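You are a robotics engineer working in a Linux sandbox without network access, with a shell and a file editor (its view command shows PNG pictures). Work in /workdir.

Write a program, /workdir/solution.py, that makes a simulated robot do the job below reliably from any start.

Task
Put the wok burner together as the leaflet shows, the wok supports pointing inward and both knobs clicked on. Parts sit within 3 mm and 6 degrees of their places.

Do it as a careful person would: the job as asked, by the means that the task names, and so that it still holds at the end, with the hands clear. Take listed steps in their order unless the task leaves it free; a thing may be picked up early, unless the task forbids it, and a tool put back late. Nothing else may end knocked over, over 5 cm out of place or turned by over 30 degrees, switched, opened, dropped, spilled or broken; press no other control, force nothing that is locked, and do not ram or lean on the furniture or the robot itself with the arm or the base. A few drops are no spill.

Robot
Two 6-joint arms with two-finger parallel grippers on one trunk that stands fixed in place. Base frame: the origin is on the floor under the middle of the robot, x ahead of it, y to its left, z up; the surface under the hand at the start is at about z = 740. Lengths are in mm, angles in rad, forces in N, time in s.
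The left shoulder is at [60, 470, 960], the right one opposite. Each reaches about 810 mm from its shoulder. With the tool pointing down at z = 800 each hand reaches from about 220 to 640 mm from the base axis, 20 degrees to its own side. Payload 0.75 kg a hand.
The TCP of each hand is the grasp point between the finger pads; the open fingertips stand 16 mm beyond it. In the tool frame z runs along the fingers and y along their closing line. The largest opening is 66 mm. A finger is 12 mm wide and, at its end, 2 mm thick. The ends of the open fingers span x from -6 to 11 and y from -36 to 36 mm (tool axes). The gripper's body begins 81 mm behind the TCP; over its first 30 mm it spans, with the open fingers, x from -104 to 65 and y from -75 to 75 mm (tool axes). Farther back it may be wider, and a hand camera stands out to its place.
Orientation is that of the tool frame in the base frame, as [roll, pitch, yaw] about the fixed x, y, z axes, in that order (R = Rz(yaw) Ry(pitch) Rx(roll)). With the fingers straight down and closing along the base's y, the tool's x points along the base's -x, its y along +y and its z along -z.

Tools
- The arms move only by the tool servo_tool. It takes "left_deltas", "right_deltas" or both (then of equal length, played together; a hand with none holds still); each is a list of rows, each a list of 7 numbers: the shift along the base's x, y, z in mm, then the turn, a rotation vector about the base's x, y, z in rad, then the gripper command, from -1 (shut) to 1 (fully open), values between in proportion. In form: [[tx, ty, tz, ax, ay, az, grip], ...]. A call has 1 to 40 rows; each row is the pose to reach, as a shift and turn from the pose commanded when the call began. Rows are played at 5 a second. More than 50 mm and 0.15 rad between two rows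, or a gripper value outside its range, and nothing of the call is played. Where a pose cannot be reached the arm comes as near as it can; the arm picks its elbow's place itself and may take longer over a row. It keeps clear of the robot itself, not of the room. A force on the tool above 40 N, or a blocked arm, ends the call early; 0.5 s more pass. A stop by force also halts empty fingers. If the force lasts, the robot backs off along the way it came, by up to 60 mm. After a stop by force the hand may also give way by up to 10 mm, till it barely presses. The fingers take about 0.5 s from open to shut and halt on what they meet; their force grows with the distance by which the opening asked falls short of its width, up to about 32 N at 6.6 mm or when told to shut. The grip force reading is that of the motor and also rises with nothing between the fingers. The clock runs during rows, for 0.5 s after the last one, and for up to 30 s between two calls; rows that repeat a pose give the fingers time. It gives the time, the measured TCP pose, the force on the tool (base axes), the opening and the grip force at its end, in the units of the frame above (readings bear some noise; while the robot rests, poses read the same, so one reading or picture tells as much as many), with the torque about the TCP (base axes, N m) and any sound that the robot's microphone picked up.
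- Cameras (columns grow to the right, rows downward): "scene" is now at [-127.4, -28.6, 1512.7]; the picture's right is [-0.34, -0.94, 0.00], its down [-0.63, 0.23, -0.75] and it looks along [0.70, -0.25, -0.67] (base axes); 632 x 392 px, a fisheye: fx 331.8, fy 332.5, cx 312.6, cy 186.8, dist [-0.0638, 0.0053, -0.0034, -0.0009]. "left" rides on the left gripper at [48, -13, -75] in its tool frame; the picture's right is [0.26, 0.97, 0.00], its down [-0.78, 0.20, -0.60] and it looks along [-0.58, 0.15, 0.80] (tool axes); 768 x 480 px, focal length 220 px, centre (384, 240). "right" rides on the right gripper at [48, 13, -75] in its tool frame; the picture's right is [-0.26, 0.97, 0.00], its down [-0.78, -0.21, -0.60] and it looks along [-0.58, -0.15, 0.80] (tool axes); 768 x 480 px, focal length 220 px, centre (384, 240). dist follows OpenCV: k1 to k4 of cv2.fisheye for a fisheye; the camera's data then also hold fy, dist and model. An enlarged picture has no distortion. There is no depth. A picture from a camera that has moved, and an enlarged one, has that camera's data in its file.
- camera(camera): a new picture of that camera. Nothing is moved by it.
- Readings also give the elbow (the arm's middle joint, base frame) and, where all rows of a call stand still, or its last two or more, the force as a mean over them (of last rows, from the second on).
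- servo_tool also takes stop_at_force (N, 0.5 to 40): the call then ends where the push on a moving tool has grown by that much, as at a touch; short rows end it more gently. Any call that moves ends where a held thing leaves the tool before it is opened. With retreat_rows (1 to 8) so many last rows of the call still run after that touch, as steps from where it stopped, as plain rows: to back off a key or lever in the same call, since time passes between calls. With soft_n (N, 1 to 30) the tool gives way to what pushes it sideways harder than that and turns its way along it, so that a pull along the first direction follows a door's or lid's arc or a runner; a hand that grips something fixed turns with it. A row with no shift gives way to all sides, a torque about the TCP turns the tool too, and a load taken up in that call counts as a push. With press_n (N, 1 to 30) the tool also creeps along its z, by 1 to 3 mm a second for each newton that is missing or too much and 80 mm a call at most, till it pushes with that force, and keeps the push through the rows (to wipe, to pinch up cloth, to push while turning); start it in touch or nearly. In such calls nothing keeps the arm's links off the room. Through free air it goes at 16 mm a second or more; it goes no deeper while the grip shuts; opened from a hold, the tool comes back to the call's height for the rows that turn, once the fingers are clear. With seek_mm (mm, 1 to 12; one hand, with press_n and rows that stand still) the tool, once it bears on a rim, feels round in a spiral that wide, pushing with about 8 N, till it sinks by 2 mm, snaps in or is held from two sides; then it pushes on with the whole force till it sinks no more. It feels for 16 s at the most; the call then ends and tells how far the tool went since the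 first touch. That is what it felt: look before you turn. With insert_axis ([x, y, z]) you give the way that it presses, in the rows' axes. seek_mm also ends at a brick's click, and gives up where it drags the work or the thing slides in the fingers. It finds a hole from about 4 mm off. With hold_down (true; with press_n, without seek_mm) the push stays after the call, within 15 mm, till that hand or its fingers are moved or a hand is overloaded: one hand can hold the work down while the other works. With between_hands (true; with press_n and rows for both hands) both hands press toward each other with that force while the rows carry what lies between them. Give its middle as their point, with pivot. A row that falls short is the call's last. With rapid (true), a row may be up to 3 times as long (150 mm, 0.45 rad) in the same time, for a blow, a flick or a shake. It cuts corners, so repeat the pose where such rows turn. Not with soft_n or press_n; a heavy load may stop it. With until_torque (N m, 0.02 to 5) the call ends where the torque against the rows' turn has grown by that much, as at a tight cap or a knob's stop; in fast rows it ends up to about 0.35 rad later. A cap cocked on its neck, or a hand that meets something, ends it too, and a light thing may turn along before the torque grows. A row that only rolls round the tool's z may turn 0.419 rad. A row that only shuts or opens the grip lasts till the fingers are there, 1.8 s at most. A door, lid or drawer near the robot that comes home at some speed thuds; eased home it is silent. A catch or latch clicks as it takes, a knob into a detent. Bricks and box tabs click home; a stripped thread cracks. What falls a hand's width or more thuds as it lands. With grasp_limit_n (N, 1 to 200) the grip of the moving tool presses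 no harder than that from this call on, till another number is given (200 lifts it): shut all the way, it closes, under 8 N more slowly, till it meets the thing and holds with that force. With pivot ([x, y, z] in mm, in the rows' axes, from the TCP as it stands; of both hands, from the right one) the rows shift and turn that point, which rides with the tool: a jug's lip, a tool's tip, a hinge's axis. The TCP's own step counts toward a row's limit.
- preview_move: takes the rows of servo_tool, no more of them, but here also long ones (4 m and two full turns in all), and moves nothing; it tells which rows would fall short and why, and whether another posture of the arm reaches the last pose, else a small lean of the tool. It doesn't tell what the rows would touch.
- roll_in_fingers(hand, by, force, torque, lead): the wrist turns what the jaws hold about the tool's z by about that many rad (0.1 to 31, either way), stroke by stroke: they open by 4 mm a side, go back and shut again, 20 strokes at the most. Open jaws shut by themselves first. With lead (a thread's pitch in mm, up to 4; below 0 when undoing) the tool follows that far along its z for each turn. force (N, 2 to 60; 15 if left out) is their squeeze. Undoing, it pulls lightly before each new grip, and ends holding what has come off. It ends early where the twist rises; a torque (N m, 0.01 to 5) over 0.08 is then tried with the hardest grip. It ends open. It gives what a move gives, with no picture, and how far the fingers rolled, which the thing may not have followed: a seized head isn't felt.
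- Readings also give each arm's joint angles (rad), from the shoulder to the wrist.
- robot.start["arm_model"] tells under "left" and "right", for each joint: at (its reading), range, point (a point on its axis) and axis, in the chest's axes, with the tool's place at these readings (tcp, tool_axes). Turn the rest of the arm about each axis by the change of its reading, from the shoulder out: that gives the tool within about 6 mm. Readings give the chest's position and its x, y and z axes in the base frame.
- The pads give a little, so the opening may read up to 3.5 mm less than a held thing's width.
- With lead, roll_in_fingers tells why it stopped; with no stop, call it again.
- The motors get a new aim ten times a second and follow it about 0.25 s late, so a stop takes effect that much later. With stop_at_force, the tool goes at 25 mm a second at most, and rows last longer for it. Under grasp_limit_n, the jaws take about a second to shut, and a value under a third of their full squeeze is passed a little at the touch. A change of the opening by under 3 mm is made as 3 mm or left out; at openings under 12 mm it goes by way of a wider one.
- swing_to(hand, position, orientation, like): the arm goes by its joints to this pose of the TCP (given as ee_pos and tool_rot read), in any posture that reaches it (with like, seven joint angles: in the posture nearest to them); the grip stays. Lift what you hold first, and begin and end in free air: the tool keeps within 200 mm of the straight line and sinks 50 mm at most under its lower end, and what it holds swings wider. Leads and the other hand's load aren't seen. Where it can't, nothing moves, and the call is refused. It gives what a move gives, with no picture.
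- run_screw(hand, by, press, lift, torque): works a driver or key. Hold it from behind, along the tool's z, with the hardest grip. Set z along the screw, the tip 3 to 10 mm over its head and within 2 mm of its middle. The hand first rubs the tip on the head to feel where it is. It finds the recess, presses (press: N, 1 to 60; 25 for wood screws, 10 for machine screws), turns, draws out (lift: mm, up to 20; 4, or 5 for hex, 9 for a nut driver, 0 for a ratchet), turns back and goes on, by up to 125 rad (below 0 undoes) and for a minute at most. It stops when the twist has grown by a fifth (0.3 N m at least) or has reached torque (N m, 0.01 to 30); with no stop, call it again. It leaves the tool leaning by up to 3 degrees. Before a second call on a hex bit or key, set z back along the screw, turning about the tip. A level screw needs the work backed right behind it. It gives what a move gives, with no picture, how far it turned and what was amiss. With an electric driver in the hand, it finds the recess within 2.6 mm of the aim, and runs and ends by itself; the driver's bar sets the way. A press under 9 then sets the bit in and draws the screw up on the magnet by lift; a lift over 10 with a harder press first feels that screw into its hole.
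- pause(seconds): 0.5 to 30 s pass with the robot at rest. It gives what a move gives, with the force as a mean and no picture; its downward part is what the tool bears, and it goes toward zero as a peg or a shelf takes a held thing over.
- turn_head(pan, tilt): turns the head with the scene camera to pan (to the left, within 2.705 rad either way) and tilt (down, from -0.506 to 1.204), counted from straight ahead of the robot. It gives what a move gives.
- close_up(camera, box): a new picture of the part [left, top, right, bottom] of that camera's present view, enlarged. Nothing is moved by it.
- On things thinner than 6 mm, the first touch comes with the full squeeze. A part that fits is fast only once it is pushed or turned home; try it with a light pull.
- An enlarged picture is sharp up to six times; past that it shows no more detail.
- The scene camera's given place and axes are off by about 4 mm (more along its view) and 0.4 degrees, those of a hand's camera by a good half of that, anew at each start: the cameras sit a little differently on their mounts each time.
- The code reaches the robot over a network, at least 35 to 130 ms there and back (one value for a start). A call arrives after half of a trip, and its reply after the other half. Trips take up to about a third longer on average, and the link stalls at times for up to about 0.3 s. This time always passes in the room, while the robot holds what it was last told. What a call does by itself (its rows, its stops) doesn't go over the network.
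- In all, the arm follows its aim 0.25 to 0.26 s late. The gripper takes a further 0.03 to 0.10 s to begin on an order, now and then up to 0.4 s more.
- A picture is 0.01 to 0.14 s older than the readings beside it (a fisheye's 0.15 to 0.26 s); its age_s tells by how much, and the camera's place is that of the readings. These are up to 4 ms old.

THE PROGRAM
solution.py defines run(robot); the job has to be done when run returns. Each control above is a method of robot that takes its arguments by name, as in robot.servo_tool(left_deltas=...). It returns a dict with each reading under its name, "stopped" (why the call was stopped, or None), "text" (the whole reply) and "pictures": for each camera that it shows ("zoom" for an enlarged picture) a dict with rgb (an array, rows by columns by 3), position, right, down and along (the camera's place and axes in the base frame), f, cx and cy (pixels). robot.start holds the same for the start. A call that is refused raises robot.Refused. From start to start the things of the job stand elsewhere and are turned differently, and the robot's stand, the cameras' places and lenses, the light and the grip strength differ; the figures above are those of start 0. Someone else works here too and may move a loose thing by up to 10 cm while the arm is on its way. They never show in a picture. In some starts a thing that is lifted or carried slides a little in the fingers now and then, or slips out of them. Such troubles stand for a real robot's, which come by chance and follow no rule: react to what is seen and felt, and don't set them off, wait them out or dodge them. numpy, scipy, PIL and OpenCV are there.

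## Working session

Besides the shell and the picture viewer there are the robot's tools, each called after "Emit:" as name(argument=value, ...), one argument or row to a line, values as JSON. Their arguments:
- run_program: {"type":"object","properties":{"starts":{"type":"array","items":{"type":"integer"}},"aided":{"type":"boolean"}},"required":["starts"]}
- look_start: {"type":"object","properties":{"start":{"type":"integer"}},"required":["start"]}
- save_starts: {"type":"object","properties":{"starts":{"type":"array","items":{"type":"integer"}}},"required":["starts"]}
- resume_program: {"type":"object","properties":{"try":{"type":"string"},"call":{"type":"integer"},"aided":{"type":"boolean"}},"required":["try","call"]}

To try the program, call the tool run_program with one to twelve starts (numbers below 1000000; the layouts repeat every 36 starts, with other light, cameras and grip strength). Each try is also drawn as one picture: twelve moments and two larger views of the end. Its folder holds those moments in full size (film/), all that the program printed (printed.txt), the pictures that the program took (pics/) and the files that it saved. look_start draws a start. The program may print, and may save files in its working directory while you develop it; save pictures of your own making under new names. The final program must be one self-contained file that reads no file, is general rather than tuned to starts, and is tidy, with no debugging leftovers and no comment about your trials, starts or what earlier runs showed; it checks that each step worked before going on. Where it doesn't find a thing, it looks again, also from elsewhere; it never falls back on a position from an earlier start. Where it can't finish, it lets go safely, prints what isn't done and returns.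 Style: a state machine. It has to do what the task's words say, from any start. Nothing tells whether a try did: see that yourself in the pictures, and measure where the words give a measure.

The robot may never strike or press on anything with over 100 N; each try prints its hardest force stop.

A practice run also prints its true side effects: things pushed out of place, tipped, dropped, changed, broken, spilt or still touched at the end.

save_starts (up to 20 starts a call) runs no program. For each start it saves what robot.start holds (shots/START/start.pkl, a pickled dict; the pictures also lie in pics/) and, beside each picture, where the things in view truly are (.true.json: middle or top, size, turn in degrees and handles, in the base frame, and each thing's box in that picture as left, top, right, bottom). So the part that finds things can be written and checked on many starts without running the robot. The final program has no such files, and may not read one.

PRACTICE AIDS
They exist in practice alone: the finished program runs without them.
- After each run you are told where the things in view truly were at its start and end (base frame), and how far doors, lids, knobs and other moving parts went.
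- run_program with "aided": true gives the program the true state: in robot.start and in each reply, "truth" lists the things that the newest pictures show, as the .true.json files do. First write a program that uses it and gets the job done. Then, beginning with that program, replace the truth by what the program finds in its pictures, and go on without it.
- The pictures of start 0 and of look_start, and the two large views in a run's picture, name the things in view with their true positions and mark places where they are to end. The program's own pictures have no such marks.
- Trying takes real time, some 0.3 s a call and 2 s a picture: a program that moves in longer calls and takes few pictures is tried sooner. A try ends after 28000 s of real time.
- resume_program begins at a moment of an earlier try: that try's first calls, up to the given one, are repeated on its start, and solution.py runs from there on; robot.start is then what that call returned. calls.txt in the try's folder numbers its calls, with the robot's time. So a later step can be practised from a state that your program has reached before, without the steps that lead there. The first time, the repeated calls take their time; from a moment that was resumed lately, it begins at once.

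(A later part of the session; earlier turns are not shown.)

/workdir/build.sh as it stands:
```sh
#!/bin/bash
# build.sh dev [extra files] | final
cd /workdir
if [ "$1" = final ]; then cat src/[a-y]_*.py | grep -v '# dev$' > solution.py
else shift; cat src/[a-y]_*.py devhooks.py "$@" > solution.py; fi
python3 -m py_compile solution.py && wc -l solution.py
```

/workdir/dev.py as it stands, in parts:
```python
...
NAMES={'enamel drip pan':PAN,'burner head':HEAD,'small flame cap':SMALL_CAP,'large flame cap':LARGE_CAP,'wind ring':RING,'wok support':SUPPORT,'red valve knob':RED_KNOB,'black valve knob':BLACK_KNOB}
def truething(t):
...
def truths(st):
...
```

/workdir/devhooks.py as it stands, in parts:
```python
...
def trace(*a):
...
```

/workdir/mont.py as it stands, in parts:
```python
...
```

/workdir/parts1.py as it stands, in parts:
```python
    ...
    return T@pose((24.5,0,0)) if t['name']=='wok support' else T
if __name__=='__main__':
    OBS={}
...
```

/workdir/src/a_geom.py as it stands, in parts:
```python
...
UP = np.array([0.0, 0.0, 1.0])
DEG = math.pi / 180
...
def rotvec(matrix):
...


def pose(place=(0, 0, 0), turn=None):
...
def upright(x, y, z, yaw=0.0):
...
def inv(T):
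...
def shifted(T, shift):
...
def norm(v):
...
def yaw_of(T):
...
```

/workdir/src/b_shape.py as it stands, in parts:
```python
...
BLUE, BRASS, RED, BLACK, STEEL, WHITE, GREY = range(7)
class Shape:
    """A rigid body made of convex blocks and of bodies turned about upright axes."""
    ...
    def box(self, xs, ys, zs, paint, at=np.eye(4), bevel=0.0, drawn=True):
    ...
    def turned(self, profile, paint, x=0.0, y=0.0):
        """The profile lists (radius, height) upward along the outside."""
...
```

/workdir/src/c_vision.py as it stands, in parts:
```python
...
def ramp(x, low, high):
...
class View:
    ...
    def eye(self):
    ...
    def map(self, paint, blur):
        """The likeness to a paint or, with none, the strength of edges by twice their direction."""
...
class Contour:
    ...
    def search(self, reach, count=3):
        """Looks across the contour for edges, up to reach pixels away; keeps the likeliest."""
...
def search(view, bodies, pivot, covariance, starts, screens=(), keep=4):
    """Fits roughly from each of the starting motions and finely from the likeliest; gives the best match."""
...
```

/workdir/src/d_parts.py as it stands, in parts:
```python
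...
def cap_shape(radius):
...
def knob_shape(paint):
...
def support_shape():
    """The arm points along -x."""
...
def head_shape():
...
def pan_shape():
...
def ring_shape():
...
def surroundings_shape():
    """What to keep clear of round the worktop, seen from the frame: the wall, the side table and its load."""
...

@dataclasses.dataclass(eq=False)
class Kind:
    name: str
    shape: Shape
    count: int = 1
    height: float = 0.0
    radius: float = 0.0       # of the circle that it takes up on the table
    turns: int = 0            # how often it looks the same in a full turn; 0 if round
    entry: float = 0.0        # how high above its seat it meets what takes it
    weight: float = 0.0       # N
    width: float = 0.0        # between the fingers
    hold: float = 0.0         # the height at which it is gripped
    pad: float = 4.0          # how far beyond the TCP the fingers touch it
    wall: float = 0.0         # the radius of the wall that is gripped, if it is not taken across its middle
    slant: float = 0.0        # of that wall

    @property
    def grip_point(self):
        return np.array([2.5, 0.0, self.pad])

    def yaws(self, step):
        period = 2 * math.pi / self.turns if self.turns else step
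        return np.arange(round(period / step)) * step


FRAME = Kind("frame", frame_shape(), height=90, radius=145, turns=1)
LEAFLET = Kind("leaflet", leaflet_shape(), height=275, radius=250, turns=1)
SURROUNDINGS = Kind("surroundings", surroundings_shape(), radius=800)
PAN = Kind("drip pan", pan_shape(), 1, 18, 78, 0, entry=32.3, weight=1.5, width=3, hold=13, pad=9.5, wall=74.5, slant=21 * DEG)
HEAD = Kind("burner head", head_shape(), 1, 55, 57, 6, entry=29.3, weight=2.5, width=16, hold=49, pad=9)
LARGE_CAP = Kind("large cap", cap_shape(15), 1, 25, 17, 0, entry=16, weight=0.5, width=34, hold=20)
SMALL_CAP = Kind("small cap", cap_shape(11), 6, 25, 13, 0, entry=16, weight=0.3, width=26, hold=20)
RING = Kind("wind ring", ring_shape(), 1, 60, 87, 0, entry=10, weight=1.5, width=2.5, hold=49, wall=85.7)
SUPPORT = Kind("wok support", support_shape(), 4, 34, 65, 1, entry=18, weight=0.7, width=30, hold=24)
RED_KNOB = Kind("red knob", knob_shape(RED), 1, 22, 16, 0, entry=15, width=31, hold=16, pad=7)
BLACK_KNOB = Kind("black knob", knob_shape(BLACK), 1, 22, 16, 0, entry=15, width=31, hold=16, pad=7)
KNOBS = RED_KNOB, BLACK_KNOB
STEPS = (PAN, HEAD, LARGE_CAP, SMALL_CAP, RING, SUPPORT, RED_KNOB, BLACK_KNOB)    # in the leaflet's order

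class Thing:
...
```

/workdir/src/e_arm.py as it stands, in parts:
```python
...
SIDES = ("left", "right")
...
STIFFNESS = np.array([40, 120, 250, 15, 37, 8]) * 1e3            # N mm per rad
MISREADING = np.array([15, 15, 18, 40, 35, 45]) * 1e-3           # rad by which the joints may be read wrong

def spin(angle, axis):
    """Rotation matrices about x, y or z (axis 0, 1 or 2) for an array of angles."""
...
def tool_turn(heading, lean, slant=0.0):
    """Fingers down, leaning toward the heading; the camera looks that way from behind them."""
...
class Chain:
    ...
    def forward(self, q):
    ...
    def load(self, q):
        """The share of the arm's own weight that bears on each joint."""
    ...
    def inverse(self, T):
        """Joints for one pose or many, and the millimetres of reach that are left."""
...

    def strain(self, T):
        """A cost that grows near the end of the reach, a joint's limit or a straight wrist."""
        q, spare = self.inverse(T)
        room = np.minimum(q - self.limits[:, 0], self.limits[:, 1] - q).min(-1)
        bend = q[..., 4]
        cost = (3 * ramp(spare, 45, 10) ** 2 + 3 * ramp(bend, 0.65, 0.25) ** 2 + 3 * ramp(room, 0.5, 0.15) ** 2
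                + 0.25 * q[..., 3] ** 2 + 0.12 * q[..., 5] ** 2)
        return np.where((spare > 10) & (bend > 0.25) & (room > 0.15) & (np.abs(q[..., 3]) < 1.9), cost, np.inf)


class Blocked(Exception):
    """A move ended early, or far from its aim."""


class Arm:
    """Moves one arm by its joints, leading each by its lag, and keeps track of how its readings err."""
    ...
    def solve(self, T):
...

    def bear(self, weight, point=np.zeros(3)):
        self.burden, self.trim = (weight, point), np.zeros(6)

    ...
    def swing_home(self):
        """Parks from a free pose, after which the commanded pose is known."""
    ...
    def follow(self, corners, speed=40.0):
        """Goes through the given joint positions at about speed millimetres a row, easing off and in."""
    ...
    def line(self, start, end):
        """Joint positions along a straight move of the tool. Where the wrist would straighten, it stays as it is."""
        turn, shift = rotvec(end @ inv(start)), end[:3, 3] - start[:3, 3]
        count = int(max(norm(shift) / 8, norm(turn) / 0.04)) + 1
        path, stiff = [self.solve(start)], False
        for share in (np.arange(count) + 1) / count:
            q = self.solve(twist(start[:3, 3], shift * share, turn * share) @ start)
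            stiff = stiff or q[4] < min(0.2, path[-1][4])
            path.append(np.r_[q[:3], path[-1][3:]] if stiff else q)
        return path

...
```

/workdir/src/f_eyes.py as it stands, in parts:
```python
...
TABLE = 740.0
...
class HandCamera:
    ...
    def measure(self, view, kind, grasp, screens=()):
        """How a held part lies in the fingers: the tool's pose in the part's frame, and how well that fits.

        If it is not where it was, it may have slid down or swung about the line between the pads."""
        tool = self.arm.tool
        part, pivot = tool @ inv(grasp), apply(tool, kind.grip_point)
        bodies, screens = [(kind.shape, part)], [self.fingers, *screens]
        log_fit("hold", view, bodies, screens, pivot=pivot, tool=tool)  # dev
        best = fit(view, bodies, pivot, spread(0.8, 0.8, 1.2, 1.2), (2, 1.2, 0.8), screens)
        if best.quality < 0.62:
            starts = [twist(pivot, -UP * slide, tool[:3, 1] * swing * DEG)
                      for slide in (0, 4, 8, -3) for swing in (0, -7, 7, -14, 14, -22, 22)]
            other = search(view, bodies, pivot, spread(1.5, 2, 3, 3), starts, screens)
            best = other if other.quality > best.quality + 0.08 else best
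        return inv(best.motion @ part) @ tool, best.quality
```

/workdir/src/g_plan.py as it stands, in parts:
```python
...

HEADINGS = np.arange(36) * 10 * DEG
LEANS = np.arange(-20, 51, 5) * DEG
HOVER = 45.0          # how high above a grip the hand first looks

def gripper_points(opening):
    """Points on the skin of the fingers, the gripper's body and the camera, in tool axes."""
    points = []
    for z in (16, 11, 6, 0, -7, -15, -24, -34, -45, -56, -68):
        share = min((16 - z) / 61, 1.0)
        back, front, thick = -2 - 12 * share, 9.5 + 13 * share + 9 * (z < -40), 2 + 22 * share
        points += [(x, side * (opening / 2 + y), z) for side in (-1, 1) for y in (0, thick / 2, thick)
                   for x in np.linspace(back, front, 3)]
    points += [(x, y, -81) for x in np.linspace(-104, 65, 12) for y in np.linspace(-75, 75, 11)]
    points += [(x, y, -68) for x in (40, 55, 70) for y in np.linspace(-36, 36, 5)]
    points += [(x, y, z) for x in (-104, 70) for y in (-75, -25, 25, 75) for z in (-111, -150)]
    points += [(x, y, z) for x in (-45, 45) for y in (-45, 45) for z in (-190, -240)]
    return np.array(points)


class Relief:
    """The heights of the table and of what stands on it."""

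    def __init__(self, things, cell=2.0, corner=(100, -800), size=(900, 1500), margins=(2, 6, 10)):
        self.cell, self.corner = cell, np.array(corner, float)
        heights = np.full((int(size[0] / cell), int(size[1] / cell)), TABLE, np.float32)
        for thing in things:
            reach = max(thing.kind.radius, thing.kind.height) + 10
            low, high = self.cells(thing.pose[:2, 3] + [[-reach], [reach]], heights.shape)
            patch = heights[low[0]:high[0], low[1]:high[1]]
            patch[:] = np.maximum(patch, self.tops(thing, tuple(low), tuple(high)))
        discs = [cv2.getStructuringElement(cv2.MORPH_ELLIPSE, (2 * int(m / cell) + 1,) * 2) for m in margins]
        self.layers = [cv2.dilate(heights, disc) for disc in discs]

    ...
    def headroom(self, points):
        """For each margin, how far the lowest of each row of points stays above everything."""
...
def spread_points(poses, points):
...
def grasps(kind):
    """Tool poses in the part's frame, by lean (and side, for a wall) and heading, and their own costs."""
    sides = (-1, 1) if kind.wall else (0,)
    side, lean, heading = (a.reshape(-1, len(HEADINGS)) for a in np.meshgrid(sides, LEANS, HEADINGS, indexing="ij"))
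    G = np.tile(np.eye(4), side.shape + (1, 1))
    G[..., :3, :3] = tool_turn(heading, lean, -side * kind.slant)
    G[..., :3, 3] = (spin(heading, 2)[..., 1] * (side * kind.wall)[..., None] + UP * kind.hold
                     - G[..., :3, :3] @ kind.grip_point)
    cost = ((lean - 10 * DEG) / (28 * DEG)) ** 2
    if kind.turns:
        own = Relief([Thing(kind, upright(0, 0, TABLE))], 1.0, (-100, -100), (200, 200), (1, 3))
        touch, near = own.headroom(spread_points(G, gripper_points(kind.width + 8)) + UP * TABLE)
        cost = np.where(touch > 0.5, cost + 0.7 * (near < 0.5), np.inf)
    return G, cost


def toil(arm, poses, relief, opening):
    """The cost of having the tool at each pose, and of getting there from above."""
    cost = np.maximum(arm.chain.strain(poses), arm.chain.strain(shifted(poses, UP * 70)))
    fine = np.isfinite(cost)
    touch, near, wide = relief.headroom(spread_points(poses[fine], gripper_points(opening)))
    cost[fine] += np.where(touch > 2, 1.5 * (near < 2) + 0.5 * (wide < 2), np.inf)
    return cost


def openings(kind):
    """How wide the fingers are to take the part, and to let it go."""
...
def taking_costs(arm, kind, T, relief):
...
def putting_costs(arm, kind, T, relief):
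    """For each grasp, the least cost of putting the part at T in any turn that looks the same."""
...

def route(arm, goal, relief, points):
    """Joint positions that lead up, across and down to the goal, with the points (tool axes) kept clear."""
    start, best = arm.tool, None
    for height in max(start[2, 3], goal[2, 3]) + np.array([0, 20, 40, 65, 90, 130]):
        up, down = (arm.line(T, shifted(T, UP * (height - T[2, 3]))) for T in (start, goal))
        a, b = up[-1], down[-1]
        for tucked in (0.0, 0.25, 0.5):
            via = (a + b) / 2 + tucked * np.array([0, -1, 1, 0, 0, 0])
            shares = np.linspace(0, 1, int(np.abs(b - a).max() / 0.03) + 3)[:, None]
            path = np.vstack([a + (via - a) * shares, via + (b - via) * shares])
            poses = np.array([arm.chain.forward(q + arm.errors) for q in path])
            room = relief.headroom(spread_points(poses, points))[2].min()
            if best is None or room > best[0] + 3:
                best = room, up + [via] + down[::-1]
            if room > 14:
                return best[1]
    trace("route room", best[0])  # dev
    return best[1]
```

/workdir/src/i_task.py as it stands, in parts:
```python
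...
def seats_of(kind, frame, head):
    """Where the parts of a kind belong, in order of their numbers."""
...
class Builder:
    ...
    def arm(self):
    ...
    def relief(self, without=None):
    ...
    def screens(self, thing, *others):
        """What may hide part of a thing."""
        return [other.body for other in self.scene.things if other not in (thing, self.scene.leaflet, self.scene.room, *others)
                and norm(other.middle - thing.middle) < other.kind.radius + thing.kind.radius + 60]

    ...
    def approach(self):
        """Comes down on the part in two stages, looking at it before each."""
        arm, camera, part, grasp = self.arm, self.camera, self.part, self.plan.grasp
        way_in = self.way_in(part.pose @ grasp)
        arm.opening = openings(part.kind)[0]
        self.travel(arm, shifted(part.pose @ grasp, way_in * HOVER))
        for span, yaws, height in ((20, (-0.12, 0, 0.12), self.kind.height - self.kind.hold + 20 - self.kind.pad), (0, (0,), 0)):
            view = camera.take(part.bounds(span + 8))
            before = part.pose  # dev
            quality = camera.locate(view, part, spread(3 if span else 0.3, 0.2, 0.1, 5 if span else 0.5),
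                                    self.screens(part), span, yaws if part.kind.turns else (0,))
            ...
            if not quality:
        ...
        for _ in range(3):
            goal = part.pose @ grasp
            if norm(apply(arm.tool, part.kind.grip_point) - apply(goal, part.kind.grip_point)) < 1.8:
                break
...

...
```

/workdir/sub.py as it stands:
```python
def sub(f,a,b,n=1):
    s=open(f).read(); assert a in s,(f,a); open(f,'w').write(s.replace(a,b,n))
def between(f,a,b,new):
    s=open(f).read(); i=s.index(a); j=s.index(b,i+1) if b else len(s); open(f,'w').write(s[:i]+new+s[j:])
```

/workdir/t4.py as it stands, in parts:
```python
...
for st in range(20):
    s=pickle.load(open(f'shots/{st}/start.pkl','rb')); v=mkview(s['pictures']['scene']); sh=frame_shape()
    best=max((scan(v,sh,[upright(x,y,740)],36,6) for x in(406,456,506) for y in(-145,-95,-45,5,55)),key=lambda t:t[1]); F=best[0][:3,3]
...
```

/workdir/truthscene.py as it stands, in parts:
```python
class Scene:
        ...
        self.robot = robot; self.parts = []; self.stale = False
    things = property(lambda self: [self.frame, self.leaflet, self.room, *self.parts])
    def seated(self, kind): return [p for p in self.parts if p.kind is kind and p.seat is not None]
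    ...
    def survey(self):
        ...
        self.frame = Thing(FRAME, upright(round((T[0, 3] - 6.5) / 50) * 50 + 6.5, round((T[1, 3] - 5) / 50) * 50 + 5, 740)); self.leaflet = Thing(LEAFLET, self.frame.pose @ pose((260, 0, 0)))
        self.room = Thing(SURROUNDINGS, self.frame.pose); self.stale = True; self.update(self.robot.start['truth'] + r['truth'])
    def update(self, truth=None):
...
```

```bash
cd /workdir; cat > ed.py <<'E'
from sub import *
f='src/d_parts.py'
sub(f,'''@dataclasses.dataclass(eq=False)
class Kind:''','''def platform_shape():
    """The robot's own platform and the feet of its arms, seen from the base axis at the worktop's height."""
    s = Shape().box((0, 185), (-700, 700), (0, 110), BLACK, drawn=False)
    for y in (-470, 470):
        s.turned([(126, 0), (126, 143), (0, 143)], BLACK, 60, y)
    return s


@dataclasses.dataclass(eq=False)
class Kind:''')
between(f,'    hold: float = 0.0 ','    wall: float','''    holds: tuple = ()         # ways to grip it: at what height, and how far beyond the TCP
''')
between(f,'    @property\n    def grip_point','    def yaws','')
between(f,'SURROUNDINGS = Kind','KNOBS = ','''SURROUNDINGS = Kind("surroundings", surroundings_shape(), radius=800)
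PLATFORM = Kind("platform", platform_shape(), radius=800)
PAN = Kind("drip pan", pan_shape(), 1, 18, 78, 0, 32.3, 1.0, 3, ((13, 9.5),), wall=74.5, slant=21 * DEG)
HEAD = Kind("burner head", head_shape(), 1, 55, 57, 6, 29.3, 1.8, 16, ((49, 9),))
LARGE_CAP = Kind("large cap", cap_shape(15), 1, 25, 17, 0, 16, 0.5, 34, ((20, 4), (21, 11)))
SMALL_CAP = Kind("small cap", cap_shape(11), 6, 25, 13, 0, 16, 0.3, 26, ((20, 4), (21, 11)))
RING = Kind("wind ring", ring_shape(), 1, 60, 87, 0, 10, 1.5, 2.5, ((49, 4),), wall=85.7)
SUPPORT = Kind("wok support", support_shape(), 4, 34, 65, 1, 18, 0.7, 30, ((24, 4), (28, 11)))
RED_KNOB = Kind("red knob", knob_shape(RED), 1, 22, 16, 0, 15, 0.1, 31, ((16, 7), (17, 11)))
BLACK_KNOB = Kind("black knob", knob_shape(BLACK), 1, 22, 16, 0, 15, 0.1, 31, ((16, 7), (17, 11)))
''')
f='src/g_plan.py'
sub(f,'HEADINGS = np.arange(36) * 10 * DEG','HEADINGS = np.arange(72) * 5 * DEG')
between(f,'    """Tool poses in the part','def toil','''    """Tool poses in the part's frame, a row for each lean, hold and side and a column for each heading, and their costs."""
    rows, costs = [], []
    for (height, pad), side, lean in itertools.product(kind.holds, (-1, 1) if kind.wall else (0,), LEANS):
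        G = np.tile(np.eye(4), (len(HEADINGS), 1, 1))
        G[:, :3, :3] = tool_turn(HEADINGS, lean, -side * kind.slant)
        G[:, :3, 3] = spin(HEADINGS, 2)[..., 1] * side * kind.wall + UP * height - G[:, :3, :3] @ [PINCH[0], 0, pad]
        rows.append(G)
        costs.append(((lean - 10 * DEG) / (28 * DEG)) ** 2 + 0.8 * (pad > kind.holds[0][1]))
    G, cost = np.array(rows), np.tile(np.array(costs)[:, None], len(HEADINGS))
    if kind.turns:
        own = Relief([Thing(kind, upright(0, 0, TABLE))], 0.5, (-100, -100), (200, 200), (0.5, 3))
        touch, near = own.headroom(spread_points(G, gripper_points(kind.width + 5)) + UP * TABLE)
        cost = np.where(touch > 0.5, cost + 0.9 * (near < 0.5), np.inf)
    return G, cost


''')
sub(f,'shifted(poses, UP * 70)','shifted(poses, UP * 50)')
sub(f,'''HOVER = 45.0 ''','''PINCH = np.array([2.5, 0.0, 7.0])       # about where the pads touch a part, in tool axes
HOVER = 45.0 ''')
sub(f,'''    touch, near, wide = relief.headroom(spread_points(poses[fine], gripper_points(opening)))
''','''    touch, near, wide = relief.headroom(spread_points(poses[fine], gripper_points(opening)))
''')
between(f,'def route(',None,'''def route(arm, goal, relief, points):
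    """Joint positions that lead up, across and down to the goal, with the points (tool axes) kept clear."""
    start, best = arm.tool, None
    for height in TABLE + np.array([60, 100, 130, 160, 190, 220, 260, 300, 340]):
        up, down = (arm.line(T, shifted(T, UP * max(height - T[2, 3], 0))) for T in (start, goal))
        a, b = up[-1], down[-1]
        for tucked in (0.0, 0.25, 0.5):
            via = np.minimum((a + b) / 2 + tucked * np.array([0, -1, 1, 0, 0, 0]), arm.chain.limits[:, 1] - 0.1)
            shares = np.linspace(0, 1, int(np.abs(b - a).max() / 0.03) + 3)[:, None]
            path = np.vstack([a + (via - a) * shares, via + (b - via) * shares])
            poses = np.array([arm.chain.forward(q + arm.errors) for q in path])
            room = relief.headroom(spread_points(poses, points))[2].min()
            if best is None or room > best[0] + 3:
                best = room, up + [via] + down[::-1]
            if room > 14:
                return best[1]
    trace("route room", best[0])  # dev
    return best[1]
''')
f='src/e_arm.py'
sub(f,'(spare > 10) &','(spare > 5) &')
sub(f,'''            path.append(np.r_[q[:3], path[-1][3:]] if stiff else q)''','''            path.append(np.clip(np.r_[q[:3], path[-1][3:]] if stiff else q, *(self.chain.limits + [0.06, -0.06]).T))''')
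for f in ('src/f_eyes.py','src/i_task.py'):
    s=open(f).read().replace('part.kind.grip_point','PINCH').replace('kind.grip_point','PINCH'); open(f,'w').write(s)
sub('src/i_task.py','self.kind.height - self.kind.hold + 20 - self.kind.pad','self.kind.height + 20 - grasp[2, 3]')
sub('truthscene.py','self.room, *self.parts','self.room, self.platform, *self.parts')
sub('truthscene.py','self.room = Thing','self.platform = Thing(PLATFORM, upright(0, 0, TABLE)); self.room = Thing')
sub('src/i_task.py','self.scene.room, *others','self.scene.room, self.scene.platform, *others')
E
python3 ed.py
cat > t5.py <<'E'
from dev import *
FR={0:(456,-95),1:(406,-145),2:(406,-145),3:(506,-45),4:(406,-45),5:(406,-95),6:(456,-95),7:(456,-95),8:(456,5),9:(506,5),10:(456,-95),11:(506,-45),12:(456,5),13:(506,-95),14:(406,-45),15:(456,-145),16:(506,-95),17:(406,-145),18:(406,-145),19:(406,-45)}
class R: pass
for st in map(int,sys.argv[1:]):
    r=R(); r.start=pickle.load(open(f'shots/{st}/start.pkl','rb')); arms=[Arm(r,s) for s in SIDES]; t0=time.time()
    tr=truths(st); parts=[truething(t) for t in tr if t['name'] in NAMES]; F=upright(FR[st][0]+.5,FR[st][1],740)
    fixed=[Thing(FRAME,F),Thing(LEAFLET,F@upright(260,0,0)),Thing(SURROUNDINGS,F),Thing(PLATFORM,upright(0,0,740))]
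    H=F@upright(0,0,28,math.pi/2)
    line=[]
    for kind in STEPS:
        seats=seats_of(kind,F,H)
        while True:
            opts=[]
            for p in parts:
                if p.kind is kind and p.seat is None:
                    rel=Relief(fixed+[q for q in parts if q is not p])
                    for a in arms:
                        tk=taking_costs(a,kind,p.pose,rel)
                        for i,S in enumerate(seats):
                            if any(q.kind is kind and q.seat==i for q in parts): continue
                            pc=putting_costs(a,kind,S,rel); c=tk+pc; j=np.unravel_index(c.argmin(),c.shape); opts.append((c.min(),p,a,i,j,tk.min(),(pc+grasps(kind)[1]).min()))
            if not opts: break
            c,p,a,i,j,tk,_=min(opts,key=lambda o:o[0])
            if c>3: line.append('%s%s%.0f:%.1f'%(kind.name.split()[-1][0].upper() if kind not in(LARGE_CAP,) else 'L',a.side[0],math.degrees(LEANS[j[0]%len(LEANS)]),c)+('(%.1f,%.1f)'%(min(o[5] for o in opts if o[1] is p),min(o[6] for o in opts if o[3]==i)) if c>4.5 else '')+('@%.0f,%.0f'%tuple(p.pose[:2,3])))
            p.pose,p.seat=seats[i],i
    print(st,F[:2,3].round(),len(parts),' '.join(line),'%.0fs'%(time.time()-t0),flush=True)
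E
(python3 t5.py 0 1 2 3 4 5 6 7 8 9 > t5a.txt &  python3 t5.py 10 11 12 13 14 15 16 17 18 19 > t5b.txt; wait); cat t5a.txt t5b.txt
```

```text
0 [456. -95.] 16 Hr30:3.1@332,133 Sl-20:inf(inf,2.5)@718,-408 Sl-20:inf(3.8,1.0)@681,249 Kl30:3.1@302,342 22s
1 [ 406. -145.] 16 Sr-20:3.6@255,-505 Sl45:7.3(1.3,1.1)@601,298 Kl20:3.0@455,314 26s
2 [ 406. -145.] 15 Sl10:3.1@328,340 Sl-20:inf(1.1,1.1)@576,256 Kl20:3.2@354,265 Kl-20:inf(0.4,0.2)@259,194 21s
3 [506. -45.] 16 Hl35:3.8@412,225 Sr35:5.6(2.6,2.5)@688,-401 Sl-20:inf(1.1,inf)@378,362 15s
4 [406. -45.] 16 Sl25:5.5(1.1,1.8)@597,331 Sr15:8.3(2.2,1.0)@436,-512 26s
5 [406. -95.] 16 Hl30:3.1@279,147 Sl-20:inf(3.0,1.6)@644,196 Kl20:3.9@359,250 24s
6 [456. -95.] 16 Cl-20:inf(inf,0.6)@621,-143 Sr30:4.4@711,-525 Sl45:8.3(1.4,2.6)@627,312 Sl-20:inf(1.3,1.0)@295,315 19s
7 [456. -95.] 16 Hl40:4.5@331,190 Ll-20:inf(inf,0.0)@760,-344 Sr-10:8.6(1.7,1.0)@648,-540 Sl-20:inf(4.1,2.6)@674,214 Kl30:3.0@374,401 21s
8 [456.   5.] 15 Sl30:5.4(2.0,2.2)@674,479 17s
9 [506.   5.] 16 Cr35:3.4@447,-231 Cr35:4.4@394,-234 Cr40:4.8(0.1,2.4)@331,-212 Sl45:6.7(1.0,5.2)@393,329 Sr40:8.8(2.2,6.0)@608,-448 14s
10 [456. -95.] 15 Sl45:9.7(0.9,2.6)@568,411 Sl-20:inf(0.9,0.9)@511,288 21s
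11 [506. -45.] 16 Hl35:3.7@441,148 Sr30:3.3@347,-224 Sl-20:inf(1.0,inf)@459,413 15s
12 [456.   5.] 16 Sl40:9.1(4.5,2.2)@731,398 Sl-20:inf(1.2,2.4)@631,-427 19s
13 [506. -95.] 16 Hl45:6.9(0.9,1.0)@480,120 Rl40:4.8(1.9,0.0)@649,122 Sl-20:inf(inf,4.9)@736,-532 Sl-20:inf(1.0,0.9)@443,333 Kl35:3.7@475,235 18s
14 [406. -45.] 16 Cr-20:3.7@242,-454 26s
15 [ 456. -145.] 16 Rl45:5.2(0.2,0.0)@537,92 Sl-20:inf(1.2,1.6)@307,297 Sl-20:inf(4.5,1.0)@685,218 Kl40:6.8(0.0,0.1)@489,252 22s
16 [506. -95.] 16 Hr40:5.9(0.9,1.0)@394,150 Cr35:5.3(4.5,1.0)@708,-254 Rl40:4.3@578,155 Sl-20:inf(4.5,4.9)@728,-428 Sl-20:inf(9.2,1.6)@748,299 Kl35:3.6@583,325 15s
17 [ 406. -145.] 16 Sl45:7.4(2.0,1.1)@648,284 Sl-20:inf(inf,1.0)@217,-484 Kl20:3.3@278,230 Kl-20:inf(0.5,0.2)@260,320 23s
18 [ 406. -145.] 16 Sl45:6.2(0.9,1.1)@458,339 Sl-20:inf(1.8,1.0)@609,242 Kl20:3.2@319,232 Kl-20:inf(0.5,0.2)@260,283 23s
19 [406. -45.] 16 Cr45:9.6(7.7,0.7)@554,-23 Sl30:3.4@584,329 24s
```

```bash
cd /workdir; cat > t7.py <<'E'
from dev import *
FR={0:(456,-95),1:(406,-145),2:(406,-145),3:(506,-45),4:(406,-45),5:(406,-95),6:(456,-95),7:(456,-95),8:(456,5),9:(506,5),10:(456,-95),11:(506,-45),12:(456,5),13:(506,-95),14:(406,-45),15:(456,-145),16:(506,-95),17:(406,-145),18:(406,-145),19:(406,-45)}
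class R: pass
def table(arm,kind,T,rel,op,rows):
    G,own=grasps(kind); P=T@G; st=np.maximum(arm.chain.strain(P),arm.chain.strain(shifted(P,UP*50))); t=toil(arm,P,rel,op); k=int(round(yaw_of(T)/DEG/5))
    for i in rows:
        s=''.join(('.' if not np.isfinite(st[i,j]) else 'o' if not np.isfinite(own[i,j]) else 'x' if not np.isfinite(t[i,j]) else str(min(9,int(t[i,j]+own[i,j])))) for j in (np.arange(-36,36)-k)%72)
        print('%3.0f '%math.degrees(LEANS[i%len(LEANS)])+s)
def case(st,xy,side,rows):
    r=R(); r.start=pickle.load(open(f'shots/{st}/start.pkl','rb')); arm=Arm(r,side)
    tr=truths(st); parts=[truething(t) for t in tr if t['name'] in NAMES]; F=upright(FR[st][0]+.5,FR[st][1],740)
    fixed=[Thing(FRAME,F),Thing(LEAFLET,F@upright(260,0,0)),Thing(SURROUNDINGS,F),Thing(PLATFORM,upright(0,0,740))]
    if isinstance(xy,int):
        T=seats_of(SUPPORT,F,None)[xy]; rel=Relief(fixed+[Thing(RING,F@upright(0,0,25))]); kind=SUPPORT; op=37
    else:
        p=min(parts,key=lambda p:norm(p.pose[:2,3]-xy)); T=p.pose; kind=p.kind; op=openings(kind)[0]
        rel=Relief(fixed+[q for q in parts if STEPS.index(q.kind)>STEPS.index(kind)]+[Thing(RING,F@upright(0,0,25))]*(kind is SUPPORT))
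    print(st,kind.name,T[:2,3],'yaw',round(yaw_of(T)/DEG),side); table(arm,kind,T,rel,op,rows)
if __name__=='__main__':
    n=len(LEANS); far=list(range(2*n-6,2*n))
    case(0,(718,-408),'right',far); case(13,(736,-532),'right',far); case(7,(760,-344),'right',far); case(6,(621,-143),'right',range(n+4,2*n,2))
    case(17,(217,-484),'right',range(n,2*n,2)); case(3,3,'right',far); case(3,0,'left',far)
E
python3 t7.py
```

```text
0 wok support [ 717.67 -408.05] yaw -79 right
 25 ..................................ooooooo...............................
 30 ...............................ooooooooooooo............................
 35 ..............................ooooooooooooooo...........................
 40 .............................ooooooooooooooooo..........................
 45 .............................oooooo.....oooooo..........................
 50 .............................oooooo.....oooooo..........................
13 wok support [ 735.86 -531.51] yaw 88 right
 25 ........................................................................
 30 ........................................................................
 35 ...............................ooooooooo................................
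 40 ..............................oooooooooooo..............................
 45 .............................ooooo...ooooo..............................
 50 .............................oooo......oooo.............................
7 large cap [ 760. -344.] yaw -114 right
 25 ........................................................................
 30 ........................................................................
 35 ........................................................................
 40 ........................................................................
 45 ........................................................................
 50 ........................................................................
6 small cap [ 621. -143.] yaw 2 right
  0 ........................................................................
 10 ........................................................................
 20 ........................................................................
 30 ..................................xxxxxxxxxxxxxxxx......................
 40 .................................xxxxxxxxxxxxxxxxxx.....................
 50 .................................xxxxxx......xxxxxx.....................
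17 wok support [ 216.92 -483.69] yaw 128 right
-20 ........ooooooooxxxxxxxxxxxxxxxxxxxxxoooooooooooooooxxxxxxxxxxx.........
-10 .........oooooooxxxxxxxxxxxxxxxxxxxxxoooooooooooooooxxxxxxxxxxx.........
  0 ...oooooooooooooxxxxxxxxxxxxxxxxxxxxxooooooooooooooooxxxxxxxxxxxxxxxx...
 10 .....ooooooooooxxxxxxxxxxxx..................ooooooooxxxxxxxxxxxxxx.....
 20 .......ooooooooxxxxxxxxxxxxx................oooooooooxxxxxxxxxxxx.......
 30 ..........oooooxxxxxxxxx........................oooooooxxxxxxx..........
 40 ........................................................................
 50 ........................................................................
3 wok support [ 596.5 -135. ] yaw -45 right
 25 ................................65432ooooooooooooooo57..................
 30 ...............................6433ooooooooooooooooo357.................
 35 ..............................75433oooooooooooooooooo458................
 40 ..............................65434oooooooooooooooooo457................
 45 ..............................654oooooooo....oooooooo457................
 50 ..............................755ooooooo......ooooooo557................
3 wok support [596.5  45. ] yaw 45 left
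 25 ........................................................................
 30 ........................ooooooooo.......................................
 35 ......................oooooooooooooo....................................
 40 .....................oooooooooooooooo...................................
 45 ....................ooooooooooooooooo...................................
 50 ....................ooooooo...oooooooo..................................
```

```bash
cd /workdir; cat > t8.py <<'E'
from dev import *
class R: pass
for st in range(0,20):
    r=R(); r.start=pickle.load(open(f'shots/{st}/start.pkl','rb')); a=Arm(r,'right'); c=a.chain
    print(st,c.shoulder,round(c.upper),round(c.fore),round(c.hand),r.start['chest position'])
print(c.limits)
for l in (30,35,40,45,50):
    T=pose((760,-344,764),tool_turn(10*DEG,l*DEG)); print(l,c.inverse(T),c.inverse(shifted(T,UP*50)))
E
python3 t8.py
```

```text
0 [  60.  -469.9  959.9] 306 300 200 [-0.0, 0.1, 959.9]
1 [  60.2 -470.   960.1] 306 300 200 [0.2, -0.0, 960.1]
2 [  60.1 -470.3  959.9] 306 300 200 [0.1, -0.3, 959.9]
3 [  60. -470.  960.] 306 300 200 [0.0, -0.0, 960.0]
4 [  59.9 -470.1  960.1] 306 300 200 [-0.1, -0.1, 960.1]
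5 [  59.8 -469.9  960.1] 306 300 200 [-0.2, 0.1, 960.1]
6 [  59.8 -469.9  960.1] 306 300 200 [-0.2, 0.1, 960.1]
7 [  59.9 -469.9  960. ] 306 300 200 [-0.1, 0.1, 960.0]
8 [  60.1 -470.1  960. ] 306 300 200 [0.1, -0.1, 960.0]
9 [  60.  -470.1  960. ] 306 300 200 [-0.0, -0.1, 960.0]
10 [  59.9 -470.2  959.9] 306 300 200 [-0.1, -0.2, 959.9]
11 [  59.9 -469.9  960. ] 306 300 200 [-0.1, 0.1, 960.0]
12 [  60.2 -470.   960.1] 306 300 200 [0.2, -0.0, 960.1]
13 [  60.  -469.8  960. ] 306 300 200 [0.0, 0.2, 960.0]
14 [  60.  -469.9  960.1] 306 300 200 [-0.0, 0.1, 960.1]
15 [  59.9 -469.9  960. ] 306 300 200 [-0.1, 0.1, 960.0]
16 [  60.  -470.   960.1] 306 300 200 [-0.0, -0.0, 960.1]
17 [  60.  -469.9  959.8] 306 300 200 [0.0, 0.1, 959.8]
18 [  60.1 -470.   960. ] 306 300 200 [0.1, -0.0, 960.0]
19 [  60.2 -470.1  960.1] 306 300 200 [0.2, -0.1, 960.1]
[[-3.05  3.05]
 [-1.82  1.22]
 [ 0.03  3.11]
 [-3.05  3.05]
 [-1.83  2.2 ]
 [-3.05  3.05]]
30 (array([ 0.18,  1.33,  0.36, -0.  ,  0.93,  0.01]), np.float64(-5.788842808969889)) (array([ 0.18,  1.25,  0.36, -0.  ,  1.01,  0.01]), np.float64(-5.9408196246870375))
35 (array([ 0.18,  1.26,  0.53, -0.  ,  0.74,  0.01]), np.float64(8.458524963295417)) (array([ 0.18,  1.17,  0.54, -0.  ,  0.81,  0.01]), np.float64(9.086739398387522))
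40 (array([ 0.18,  1.18,  0.73, -0.01,  0.53,  0.01]), np.float64(21.57335220951245)) (array([ 0.18,  1.09,  0.75, -0.01,  0.6 ,  0.01]), np.float64(23.125027756529903))
45 (array([ 0.18,  1.14,  0.86, -0.01,  0.35,  0.01]), np.float64(33.374763383975505)) (array([ 0.18,  1.04,  0.89, -0.01,  0.43,  0.01]), np.float64(35.99033862641329))
50 (array([ 0.18,  1.12,  0.96, -0.02,  0.19,  0.02]), np.float64(43.68760959467579)) (array([ 0.18,  1.01,  0.99, -0.01,  0.26,  0.02]), np.float64(47.50050276074899))
```

```bash
cd /workdir; cat > exp2.py <<'E'

def run(robot):
    import re
    arms = [Arm(robot, s) for s in SIDES]; log = {}
    for a in arms: a.swing_home()
    arm = arms[1]
    arm.follow([arm.solve(pose((350, -150, 950), tool_turn(0.5, 0)))])
    O = arm.chain.forward(arm.command)
    def probe(y, z, heading, lean, grip):
        def row(T): return [*(T[:3, 3] - O[:3, 3]).tolist(), *rotvec(T @ inv(O)).tolist(), grip]
        R = tool_turn(heading * DEG, lean * DEG); xs = list(range(340, 130, -10))
        t = robot.preview_move(right_deltas=[row(pose((340, y, 950), tool_turn((heading + 30) / 2 * DEG, 0))), row(pose((340, y, 950), R))] + [row(pose((x, y, z), R)) for x in xs])['text']
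        m = re.search(r'row (\d+): ([^;]*); short by ([\d.]+)', t)
        return (xs[max(int(m.group(1)) - 3, 0)] + float(m.group(3)), m.group(2)) if m else (0, '')
    for heading in range(-105, 226, 15):
        for z in (720, 740, 750, 758, 766, 774, 782, 790, 800, 815, 830, 845, 855, 865):
            log['h', heading, z] = probe(-150, z, heading, 0, 0.4)
    for y in range(-610, -320, 20):
        for z in (800, 830, 845, 860, 875, 890, 910, 940):
            log['y', y, z] = probe(y, z, 180 if y > -470 else -180, 12, -1)
    pickle.dump(log, open('log.pkl', 'wb'))
E
./build.sh dev exp2.py
```

```text
1572 solution.py
```

Emit:
run_program(
  starts=[4],
  aided=true,
)

```text
start 4: the program ran to its end; ended at 35 s after 445 calls; force stops 0; side effects: none; picture: runs/014_start4/film.png
truly, at the start (base frame, mm): enamel drip pan middle [576.0, -464.0, 749.0], turned 2.0 degrees; burner head middle [264.0, 171.0, 767.0], turned 126.0 degrees; small flame cap middle [384.0, -299.0, 752.0], turned 114.0 degrees; small flame cap middle [293.0, -449.0, 752.0], turned -141.0 degrees; small flame cap middle [304.0, -217.0, 752.0], turned 56.0 degrees; small flame cap middle [229.0, 29.0, 752.0], turned 155.0 degrees; small flame cap middle [392.0, -218.0, 752.0], turned -38.0 degrees; small flame cap middle [495.0, -259.0, 752.0], turned 5.0 degrees; large flame cap middle [268.0, -366.0, 752.0], turned -13.0 degrees; wind ring middle [449.0, 198.0, 770.0], turned -92.0 degrees; wok support middle [412.0, -515.0, 757.0], turned 7.0 degrees; wok support middle [388.0, -421.0, 757.0], turned -59.0 degrees; wok support middle [589.0, 354.0, 757.0], turned -72.0 degrees; wok support middle [392.0, 413.0, 757.0], turned -50.0 degrees; red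 valve knob middle [260.0, 318.0, 751.0], turned 30.0 degrees; black valve knob middle [624.0, 216.0, 751.0], turned -1.0 degrees
truly, at the end (base frame, mm): enamel drip pan middle [576.0, -464.0, 749.0], turned 2.0 degrees; burner head middle [264.0, 171.0, 767.0], turned 126.0 degrees; small flame cap middle [384.0, -299.0, 752.0], turned 114.0 degrees; small flame cap middle [293.0, -449.0, 752.0], turned -141.0 degrees; small flame cap middle [304.0, -217.0, 752.0], turned 56.0 degrees; small flame cap middle [229.0, 29.0, 752.0], turned 155.0 degrees; small flame cap middle [392.0, -218.0, 752.0], turned -38.0 degrees; small flame cap middle [495.0, -259.0, 752.0], turned 5.0 degrees; large flame cap middle [268.0, -366.0, 752.0], turned -13.0 degrees; wind ring middle [449.0, 198.0, 770.0], turned -92.0 degrees; wok support middle [412.0, -515.0, 757.0], turned 7.0 degrees; wok support middle [388.0, -421.0, 757.0], turned -59.0 degrees; wok support middle [589.0, 354.0, 757.0], turned -72.0 degrees; wok support middle [392.0, 413.0, 757.0], turned -50.0 degrees; red valve knob middle [260.0, 318.0, 751.0], turned 30.0 degrees; black valve knob middle [624.0, 216.0, 751.0], turned -1.0 degrees
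```

```bash
cd /workdir; cat > t8.py <<'E'
from dev import *
L=pickle.load(open('runs/014_start4/log.pkl','rb'))
zs=(720, 740, 750, 758, 766, 774, 782, 790, 800, 815, 830, 845, 855, 865)
print('    ',' '.join('%4d'%z for z in zs))
for h in range(-105,226,15): print('%4d'%h,' '.join('%3d'%L['h',h,z][0]+(' ' if 'body' in L['h',h,z][1] else '?') for z in zs))
zs=(800, 830, 845, 860, 875, 890, 910, 940)
print('    ',' '.join('%4d'%z for z in zs))
for y in range(-610,-320,20): print('%4d'%y,' '.join('%3d'%L['y',y,z][0]+(' ' if 'body' in L['y',y,z][1] else '?') for z in zs))
print({v[1] for v in L.values()})
E
python3 t8.py
```

```text
      720  740  750  758  766  774  782  790  800  815  830  845  855  865
-105 256  255  255  255  242  242  242  241  238  230  222  214  169? 169?
 -90 254  254  254  254  239  239  237  236  235  229  221  215    0?   0?
 -75 255  255  255  255  243  243  243  241  237  230  224  216    0?   0?
 -60 251  251  251  251  244  244  244  241  236  228  221  215    0?   0?
 -45 243  243  241  241  240  240  240  238  231  225  218  211    0?   0?
 -30 231  231  231  231  231  231  231  230  223  216  211  205    0?   0?
 -15 239  239  238  234  227  220  220  219  211  206  201  196    0?   0?
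   0 243  243  243  238  232  206  206  205  197  194  191  187    0?   0?
  15 244  244  244  239  231  220  220  219  210  206  202  196    0?   0?
  30 241  241  240  235  231  231  231  230  223  216  210  205    0?   0?
  45 242  242  241  241  240  240  239  238  231  225  218  212    0?   0?
  60 251  250  250  250  244  244  244  241  236  229  222  215    0?   0?
  75 255  255  254  254  243  243  243  242  238  232  224  216    0?   0?
  90 254  254  254  254  239  239  237  237  235  229  221  215    0?   0?
 105 256  256  255  255  243  243  242  240  238  230  223  215    0?   0?
 120 254  254  252  251  242  242  242  241  238  228  220  211    0?   0?
 135 270  263  244  244  239  239  239  236  232  224  215  206    0?   0?
 150 284  275  231  231  231  231  231  229  224  216  208  200    0?   0?
 165 291  281  220  220  220  220  220  216  212  206  199  191    0?   0?
 180 291  281  216  205  205  205  205  202  199  194  187  182    0?   0?
 195 291  280  220  220  220  220  220  217  212  206  199  191    0?   0?
 210 342? 342? 342? 342? 342? 342? 342? 342? 342? 342? 342? 342? 342? 342?
 225 341? 341? 341? 341? 341? 341? 341? 341? 341? 341? 341? 341? 341? 341?
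      800  830  845  860  875  890  910  940
-610 342? 342? 342? 342? 342? 342? 342? 342?
-590 341? 341? 341? 341? 341? 341? 341? 341?
-570 341? 341? 341? 341? 341? 341? 341? 341?
-550 342? 342? 342? 342? 342? 342? 342? 342?
-530 341? 341? 341? 341? 341? 341? 341? 341?
-510 342? 342? 342? 342? 342? 342? 342? 342?
-490 341? 341? 341? 341? 341? 341? 341? 341?
-470 341? 341? 341? 341? 341? 341? 341? 341?
-450 221  199  410? 180  179  380? 167  345?
-430 220  196  185  177  174  171  161    0?
-410 216  187  185  177  176  174  165    0?
-390 198  186  185  177  174  171  161    0?
-370 191  186  185  171  166  162  151    0?
-350 191  186  185  159  151    0?   0?   0?
-330 191  186  185    0?   0?   0?   0?   0?
{'', "the arm would meet the robot's body", 'joint 6 at its end (1 is at the shoulder)'}
```

```bash
cd /workdir; cat > ed.py <<'E'
from sub import *
f='src/d_parts.py'
between(f,'    s = Shape().box((0, 185)','    return s\n','''    s = Shape().box((0, 183), (-700, 700), (0, 101), BLACK, drawn=False)
    for y in (-470, 470):
        s.turned([(85, 0), (85, 145), (63, 145), (63, 185), (48, 185), (48, 290), (0, 290)], BLACK, 60, y)
''')
f='src/g_plan.py'
between(f,'    points += [(x, y, -81)','    return np.array(points)','''    points += [(x, y, -78) for x in (-18, 0, 18) for y in np.linspace(-75, 75, 11)]
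    points += [(x, y, z) for x, z in ((35, -68), (53, -68), (60, -78), (66, -95), (66, -125)) for y in np.linspace(-36, 36, 5)]
    points += [(x, y, -90) for x in np.linspace(-104, -30, 6) for y in np.linspace(-40, 40, 5)]
    points += [(x, y, z) for x, y in ((-112, -40), (-112, 40), (0, -75), (0, 75)) for z in (-115, -150)]
    points += [(x, y, z) for x in (-45, 45) for y in (-45, 45) for z in (-190, -240)]
''')
sub(f,'corner=(100, -800), size=(900, 1500)','corner=(60, -800), size=(940, 1500)')
sub(f,'np.maximum(arm.chain.strain(poses), arm.chain.strain(shifted(poses, UP * 50)))','np.maximum(arm.strain(poses), arm.strain(shifted(poses, UP * 50)))')
f='src/e_arm.py'
between(f,'    def strain(self, T):','class Blocked','\n')
sub(f,'''    def bear(self''','''    def strain(self, T):
        """A cost that grows near the end of the reach, a joint's limit or a straight wrist."""
        q, spare = self.chain.inverse(T)
        q -= self.errors
        room = (np.minimum(q - self.chain.limits[:, 0], self.chain.limits[:, 1] - q) / LEEWAY).min(-1)
        bend = q[..., 4]
        cost = (3 * ramp(spare, 45, 10) ** 2 + 3 * ramp(bend, 0.65, 0.25) ** 2 + 3 * ramp(room, 3.3, 1) ** 2
                + 0.25 * q[..., 3] ** 2 + 0.12 * q[..., 5] ** 2)
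        return np.where((spare > 5) & (bend > 0.25) & (room > 1) & (np.abs(q[..., 3]) < 1.9), cost, np.inf)

    def bear(self''')
sub(f,'''MISREADING =''','''LEEWAY = np.array([150, 35, 100, 150, 120, 150]) * 1e-3          # rad to keep from the joints' limits
MISREADING =''')
sub(f,'self.chain.limits + [0.06, -0.06]','self.chain.limits + [0.02, -0.02]')
sub('t7.py','arm.chain.strain(P),arm.chain.strain(','arm.strain(P),arm.strain(')
E
python3 ed.py; sed -n 68,80p src/e_arm.py
(python3 t5.py 0 1 2 3 4 5 6 7 8 9 > t5a.txt &  python3 t5.py 10 11 12 13 14 15 16 17 18 19 > t5b.txt; wait); cat t5a.txt t5b.txt; python3 t7.py
```

```text
        return np.array([0, math.sin(q[1] + self.crook) + 0.6 * (fore + hand), fore + hand, 0, 0, 0])

    def inverse(self, T):
        """Joints for one pose or many, and the millimetres of reach that are left."""
        R = T[..., :3, :3]
        x, y, z = np.moveaxis(T[..., :3, 3] - R[..., 2] * self.hand - self.shoulder, -1, 0)
        wanted = np.sqrt(x * x + y * y + z * z)
        far = np.clip(wanted, 40, self.upper + self.fore - 2)
        rise = np.arctan2(np.hypot(x, y), z)
        upper = rise - np.arccos((far ** 2 + self.upper ** 2 - self.fore ** 2) / (2 * far * self.upper))
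        fore = rise + np.arccos((far ** 2 + self.fore ** 2 - self.upper ** 2) / (2 * far * self.fore))
        waist, shoulder = np.arctan2(y, x), upper - self.crook
        W = np.swapaxes(spin(waist, 2) @ spin(fore, 1), -1, -2) @ R
0 [456. -95.] 16 Sr40:4.3@718,-408 Sl-20:inf(1.5,1.8)@681,249 25s
1 [ 406. -145.] 16 Sl45:4.8(1.0,1.0)@395,265 27s
2 [ 406. -145.] 15 Sl40:6.1(1.2,1.0)@328,340 23s
3 [506. -45.] 16 Sl50:7.6(1.1,5.7)@378,362 15s
4 [406. -45.] 16  24s
5 [406. -95.] 16 Sl35:3.0@503,290 25s
6 [456. -95.] 16 Cr45:4.5(3.9,0.5)@621,-143 Sl40:10.4(1.3,1.8)@295,315 20s
7 [456. -95.] 16 Hl40:3.0@331,190 Lr45:5.0(4.3,0.0)@760,-344 Sr15:4.3@648,-540 Sl-20:inf(1.5,1.8)@674,214 22s
8 [456.   5.] 15  18s
9 [506.   5.] 16 Cr40:3.5@331,-212 Sl45:5.2(1.0,4.1)@393,329 Sr40:6.0(0.9,4.5)@497,-412 17s
10 [456. -95.] 15 Sl50:5.2(0.9,1.8)@568,411 Sl-20:inf(0.9,0.9)@511,288 24s
11 [506. -45.] 16 Sl50:7.2(1.0,5.7)@459,413 17s
12 [456.   5.] 16 Sr25:3.5@631,-427 Sl45:3.7@731,398 22s
13 [506. -95.] 16 Hl45:4.2@480,120 Sr45:4.6(3.8,0.9)@736,-532 Sl-20:inf(1.0,3.1)@443,333 19s
14 [406. -45.] 16  26s
15 [ 456. -145.] 16 Sl-20:inf(1.2,1.3)@307,297 Sl-20:inf(1.9,0.9)@685,218 21s
16 [506. -95.] 16 Hr40:3.2@394,150 Sl-20:inf(1.8,3.1)@728,-428 Sl-20:inf(3.8,1.3)@748,299 17s
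17 [ 406. -145.] 16 Sl-20:inf(0.9,1.0)@453,324 Kl35:3.2@260,320 29s
18 [ 406. -145.] 16 Sl45:4.9(0.9,1.0)@458,339 28s
19 [406. -45.] 16  25s
0 wok support [ 717.67 -408.05] yaw -79 right
 25 ..............................ooooooooooooooo...........................
 30 ............................ooooooooooooooooo47.........................
 35 ...........................7oooooooooooooooooo4.........................
 40 ...........................5oooooooooooooooooo36........................
 45 ...........................oooooooo.....oooooo35........................
 50 ...........................oooooooo.....oooooo45........................
13 wok support [ 735.86 -531.51] yaw 88 right
 25 .................................oooooo.................................
 30 ..............................oooooooooooo..............................
 35 ............................6ooooooooooooooo............................
 40 ...........................63ooooooooooooooo............................
 45 ...........................53ooooo...oooooooo...........................
 50 ...........................54oooo......oooooo...........................
7 large cap [ 760. -344.] yaw -114 right
 25 ........................................................................
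 30 ........................................................................
 35 ........................................................................
 40 ...................................xxxx566..............................
 45 .................................xxxxxx6544.............................
 50 .................................xxx....6545............................
6 small cap [ 621. -143.] yaw 2 right
  0 ........................................................................
 10 ........................................................................
 20 ...................................7xx4xxxxxxxxx6.......................
 30 ................................xxxxxxxxxxxxxxxxxxxx8...................
 40 ...............................xxxxxxxxxxxxxxxxxxxxxx...................
 50 ...............................65xxxxxx......xxxxxxx4...................
17 wok support [ 216.92 -483.69] yaw 128 right
-20 ......ooooooooooxxxxxxxxxxxxxxx432222oooooooooooooooxxxxxxxxxxxxxx......
-10 .........oooooooxxxxxxxxxxxxxxxxxx422oooooooooooooooxxxxxxxxxxx.........
  0 ...oooooooooooooxxxxxxxxxxxxxxxxxxxx5ooooooooooooooooxxxxxxxxxxxxxxxx...
 10 .....ooooooooooxxxxxxxxxxxx..................ooooooooxxxxxxxxxxxxxx.....
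 20 .......ooooooooxxxxxxxxxxxxxxxx..........ooooooooooooxxxxxxxxxxx7.......
 30 ..........oooooxxxxxxxxx........................oooooooxxxxxxx..........
 40 ........................................................................
 50 ........................................................................
3 wok support [ 596.5 -135. ] yaw -45 right
 25 ................................54322ooooooooooooooo45..................
 30 ...............................5332ooooooooooooooooo345.................
 35 ..............................54322oooooooooooooooooo345................
 40 .............................653333oooooooooooooooooo345................
 45 .............................6433oooooooo....oooooooo3456...............
 50 .............................6544ooooooo......ooooooo4457...............
3 wok support [596.5  45. ] yaw 45 left
 25 ........................................................................
 30 ........................ooooooooo.......................................
 35 ......................oooooooooooooo....................................
 40 ....................ooooooooooooooooo...................................
 45 ...................6oooooooooooooooooo..................................
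 50 ...................6ooooooo...ooooooooo.................................
```

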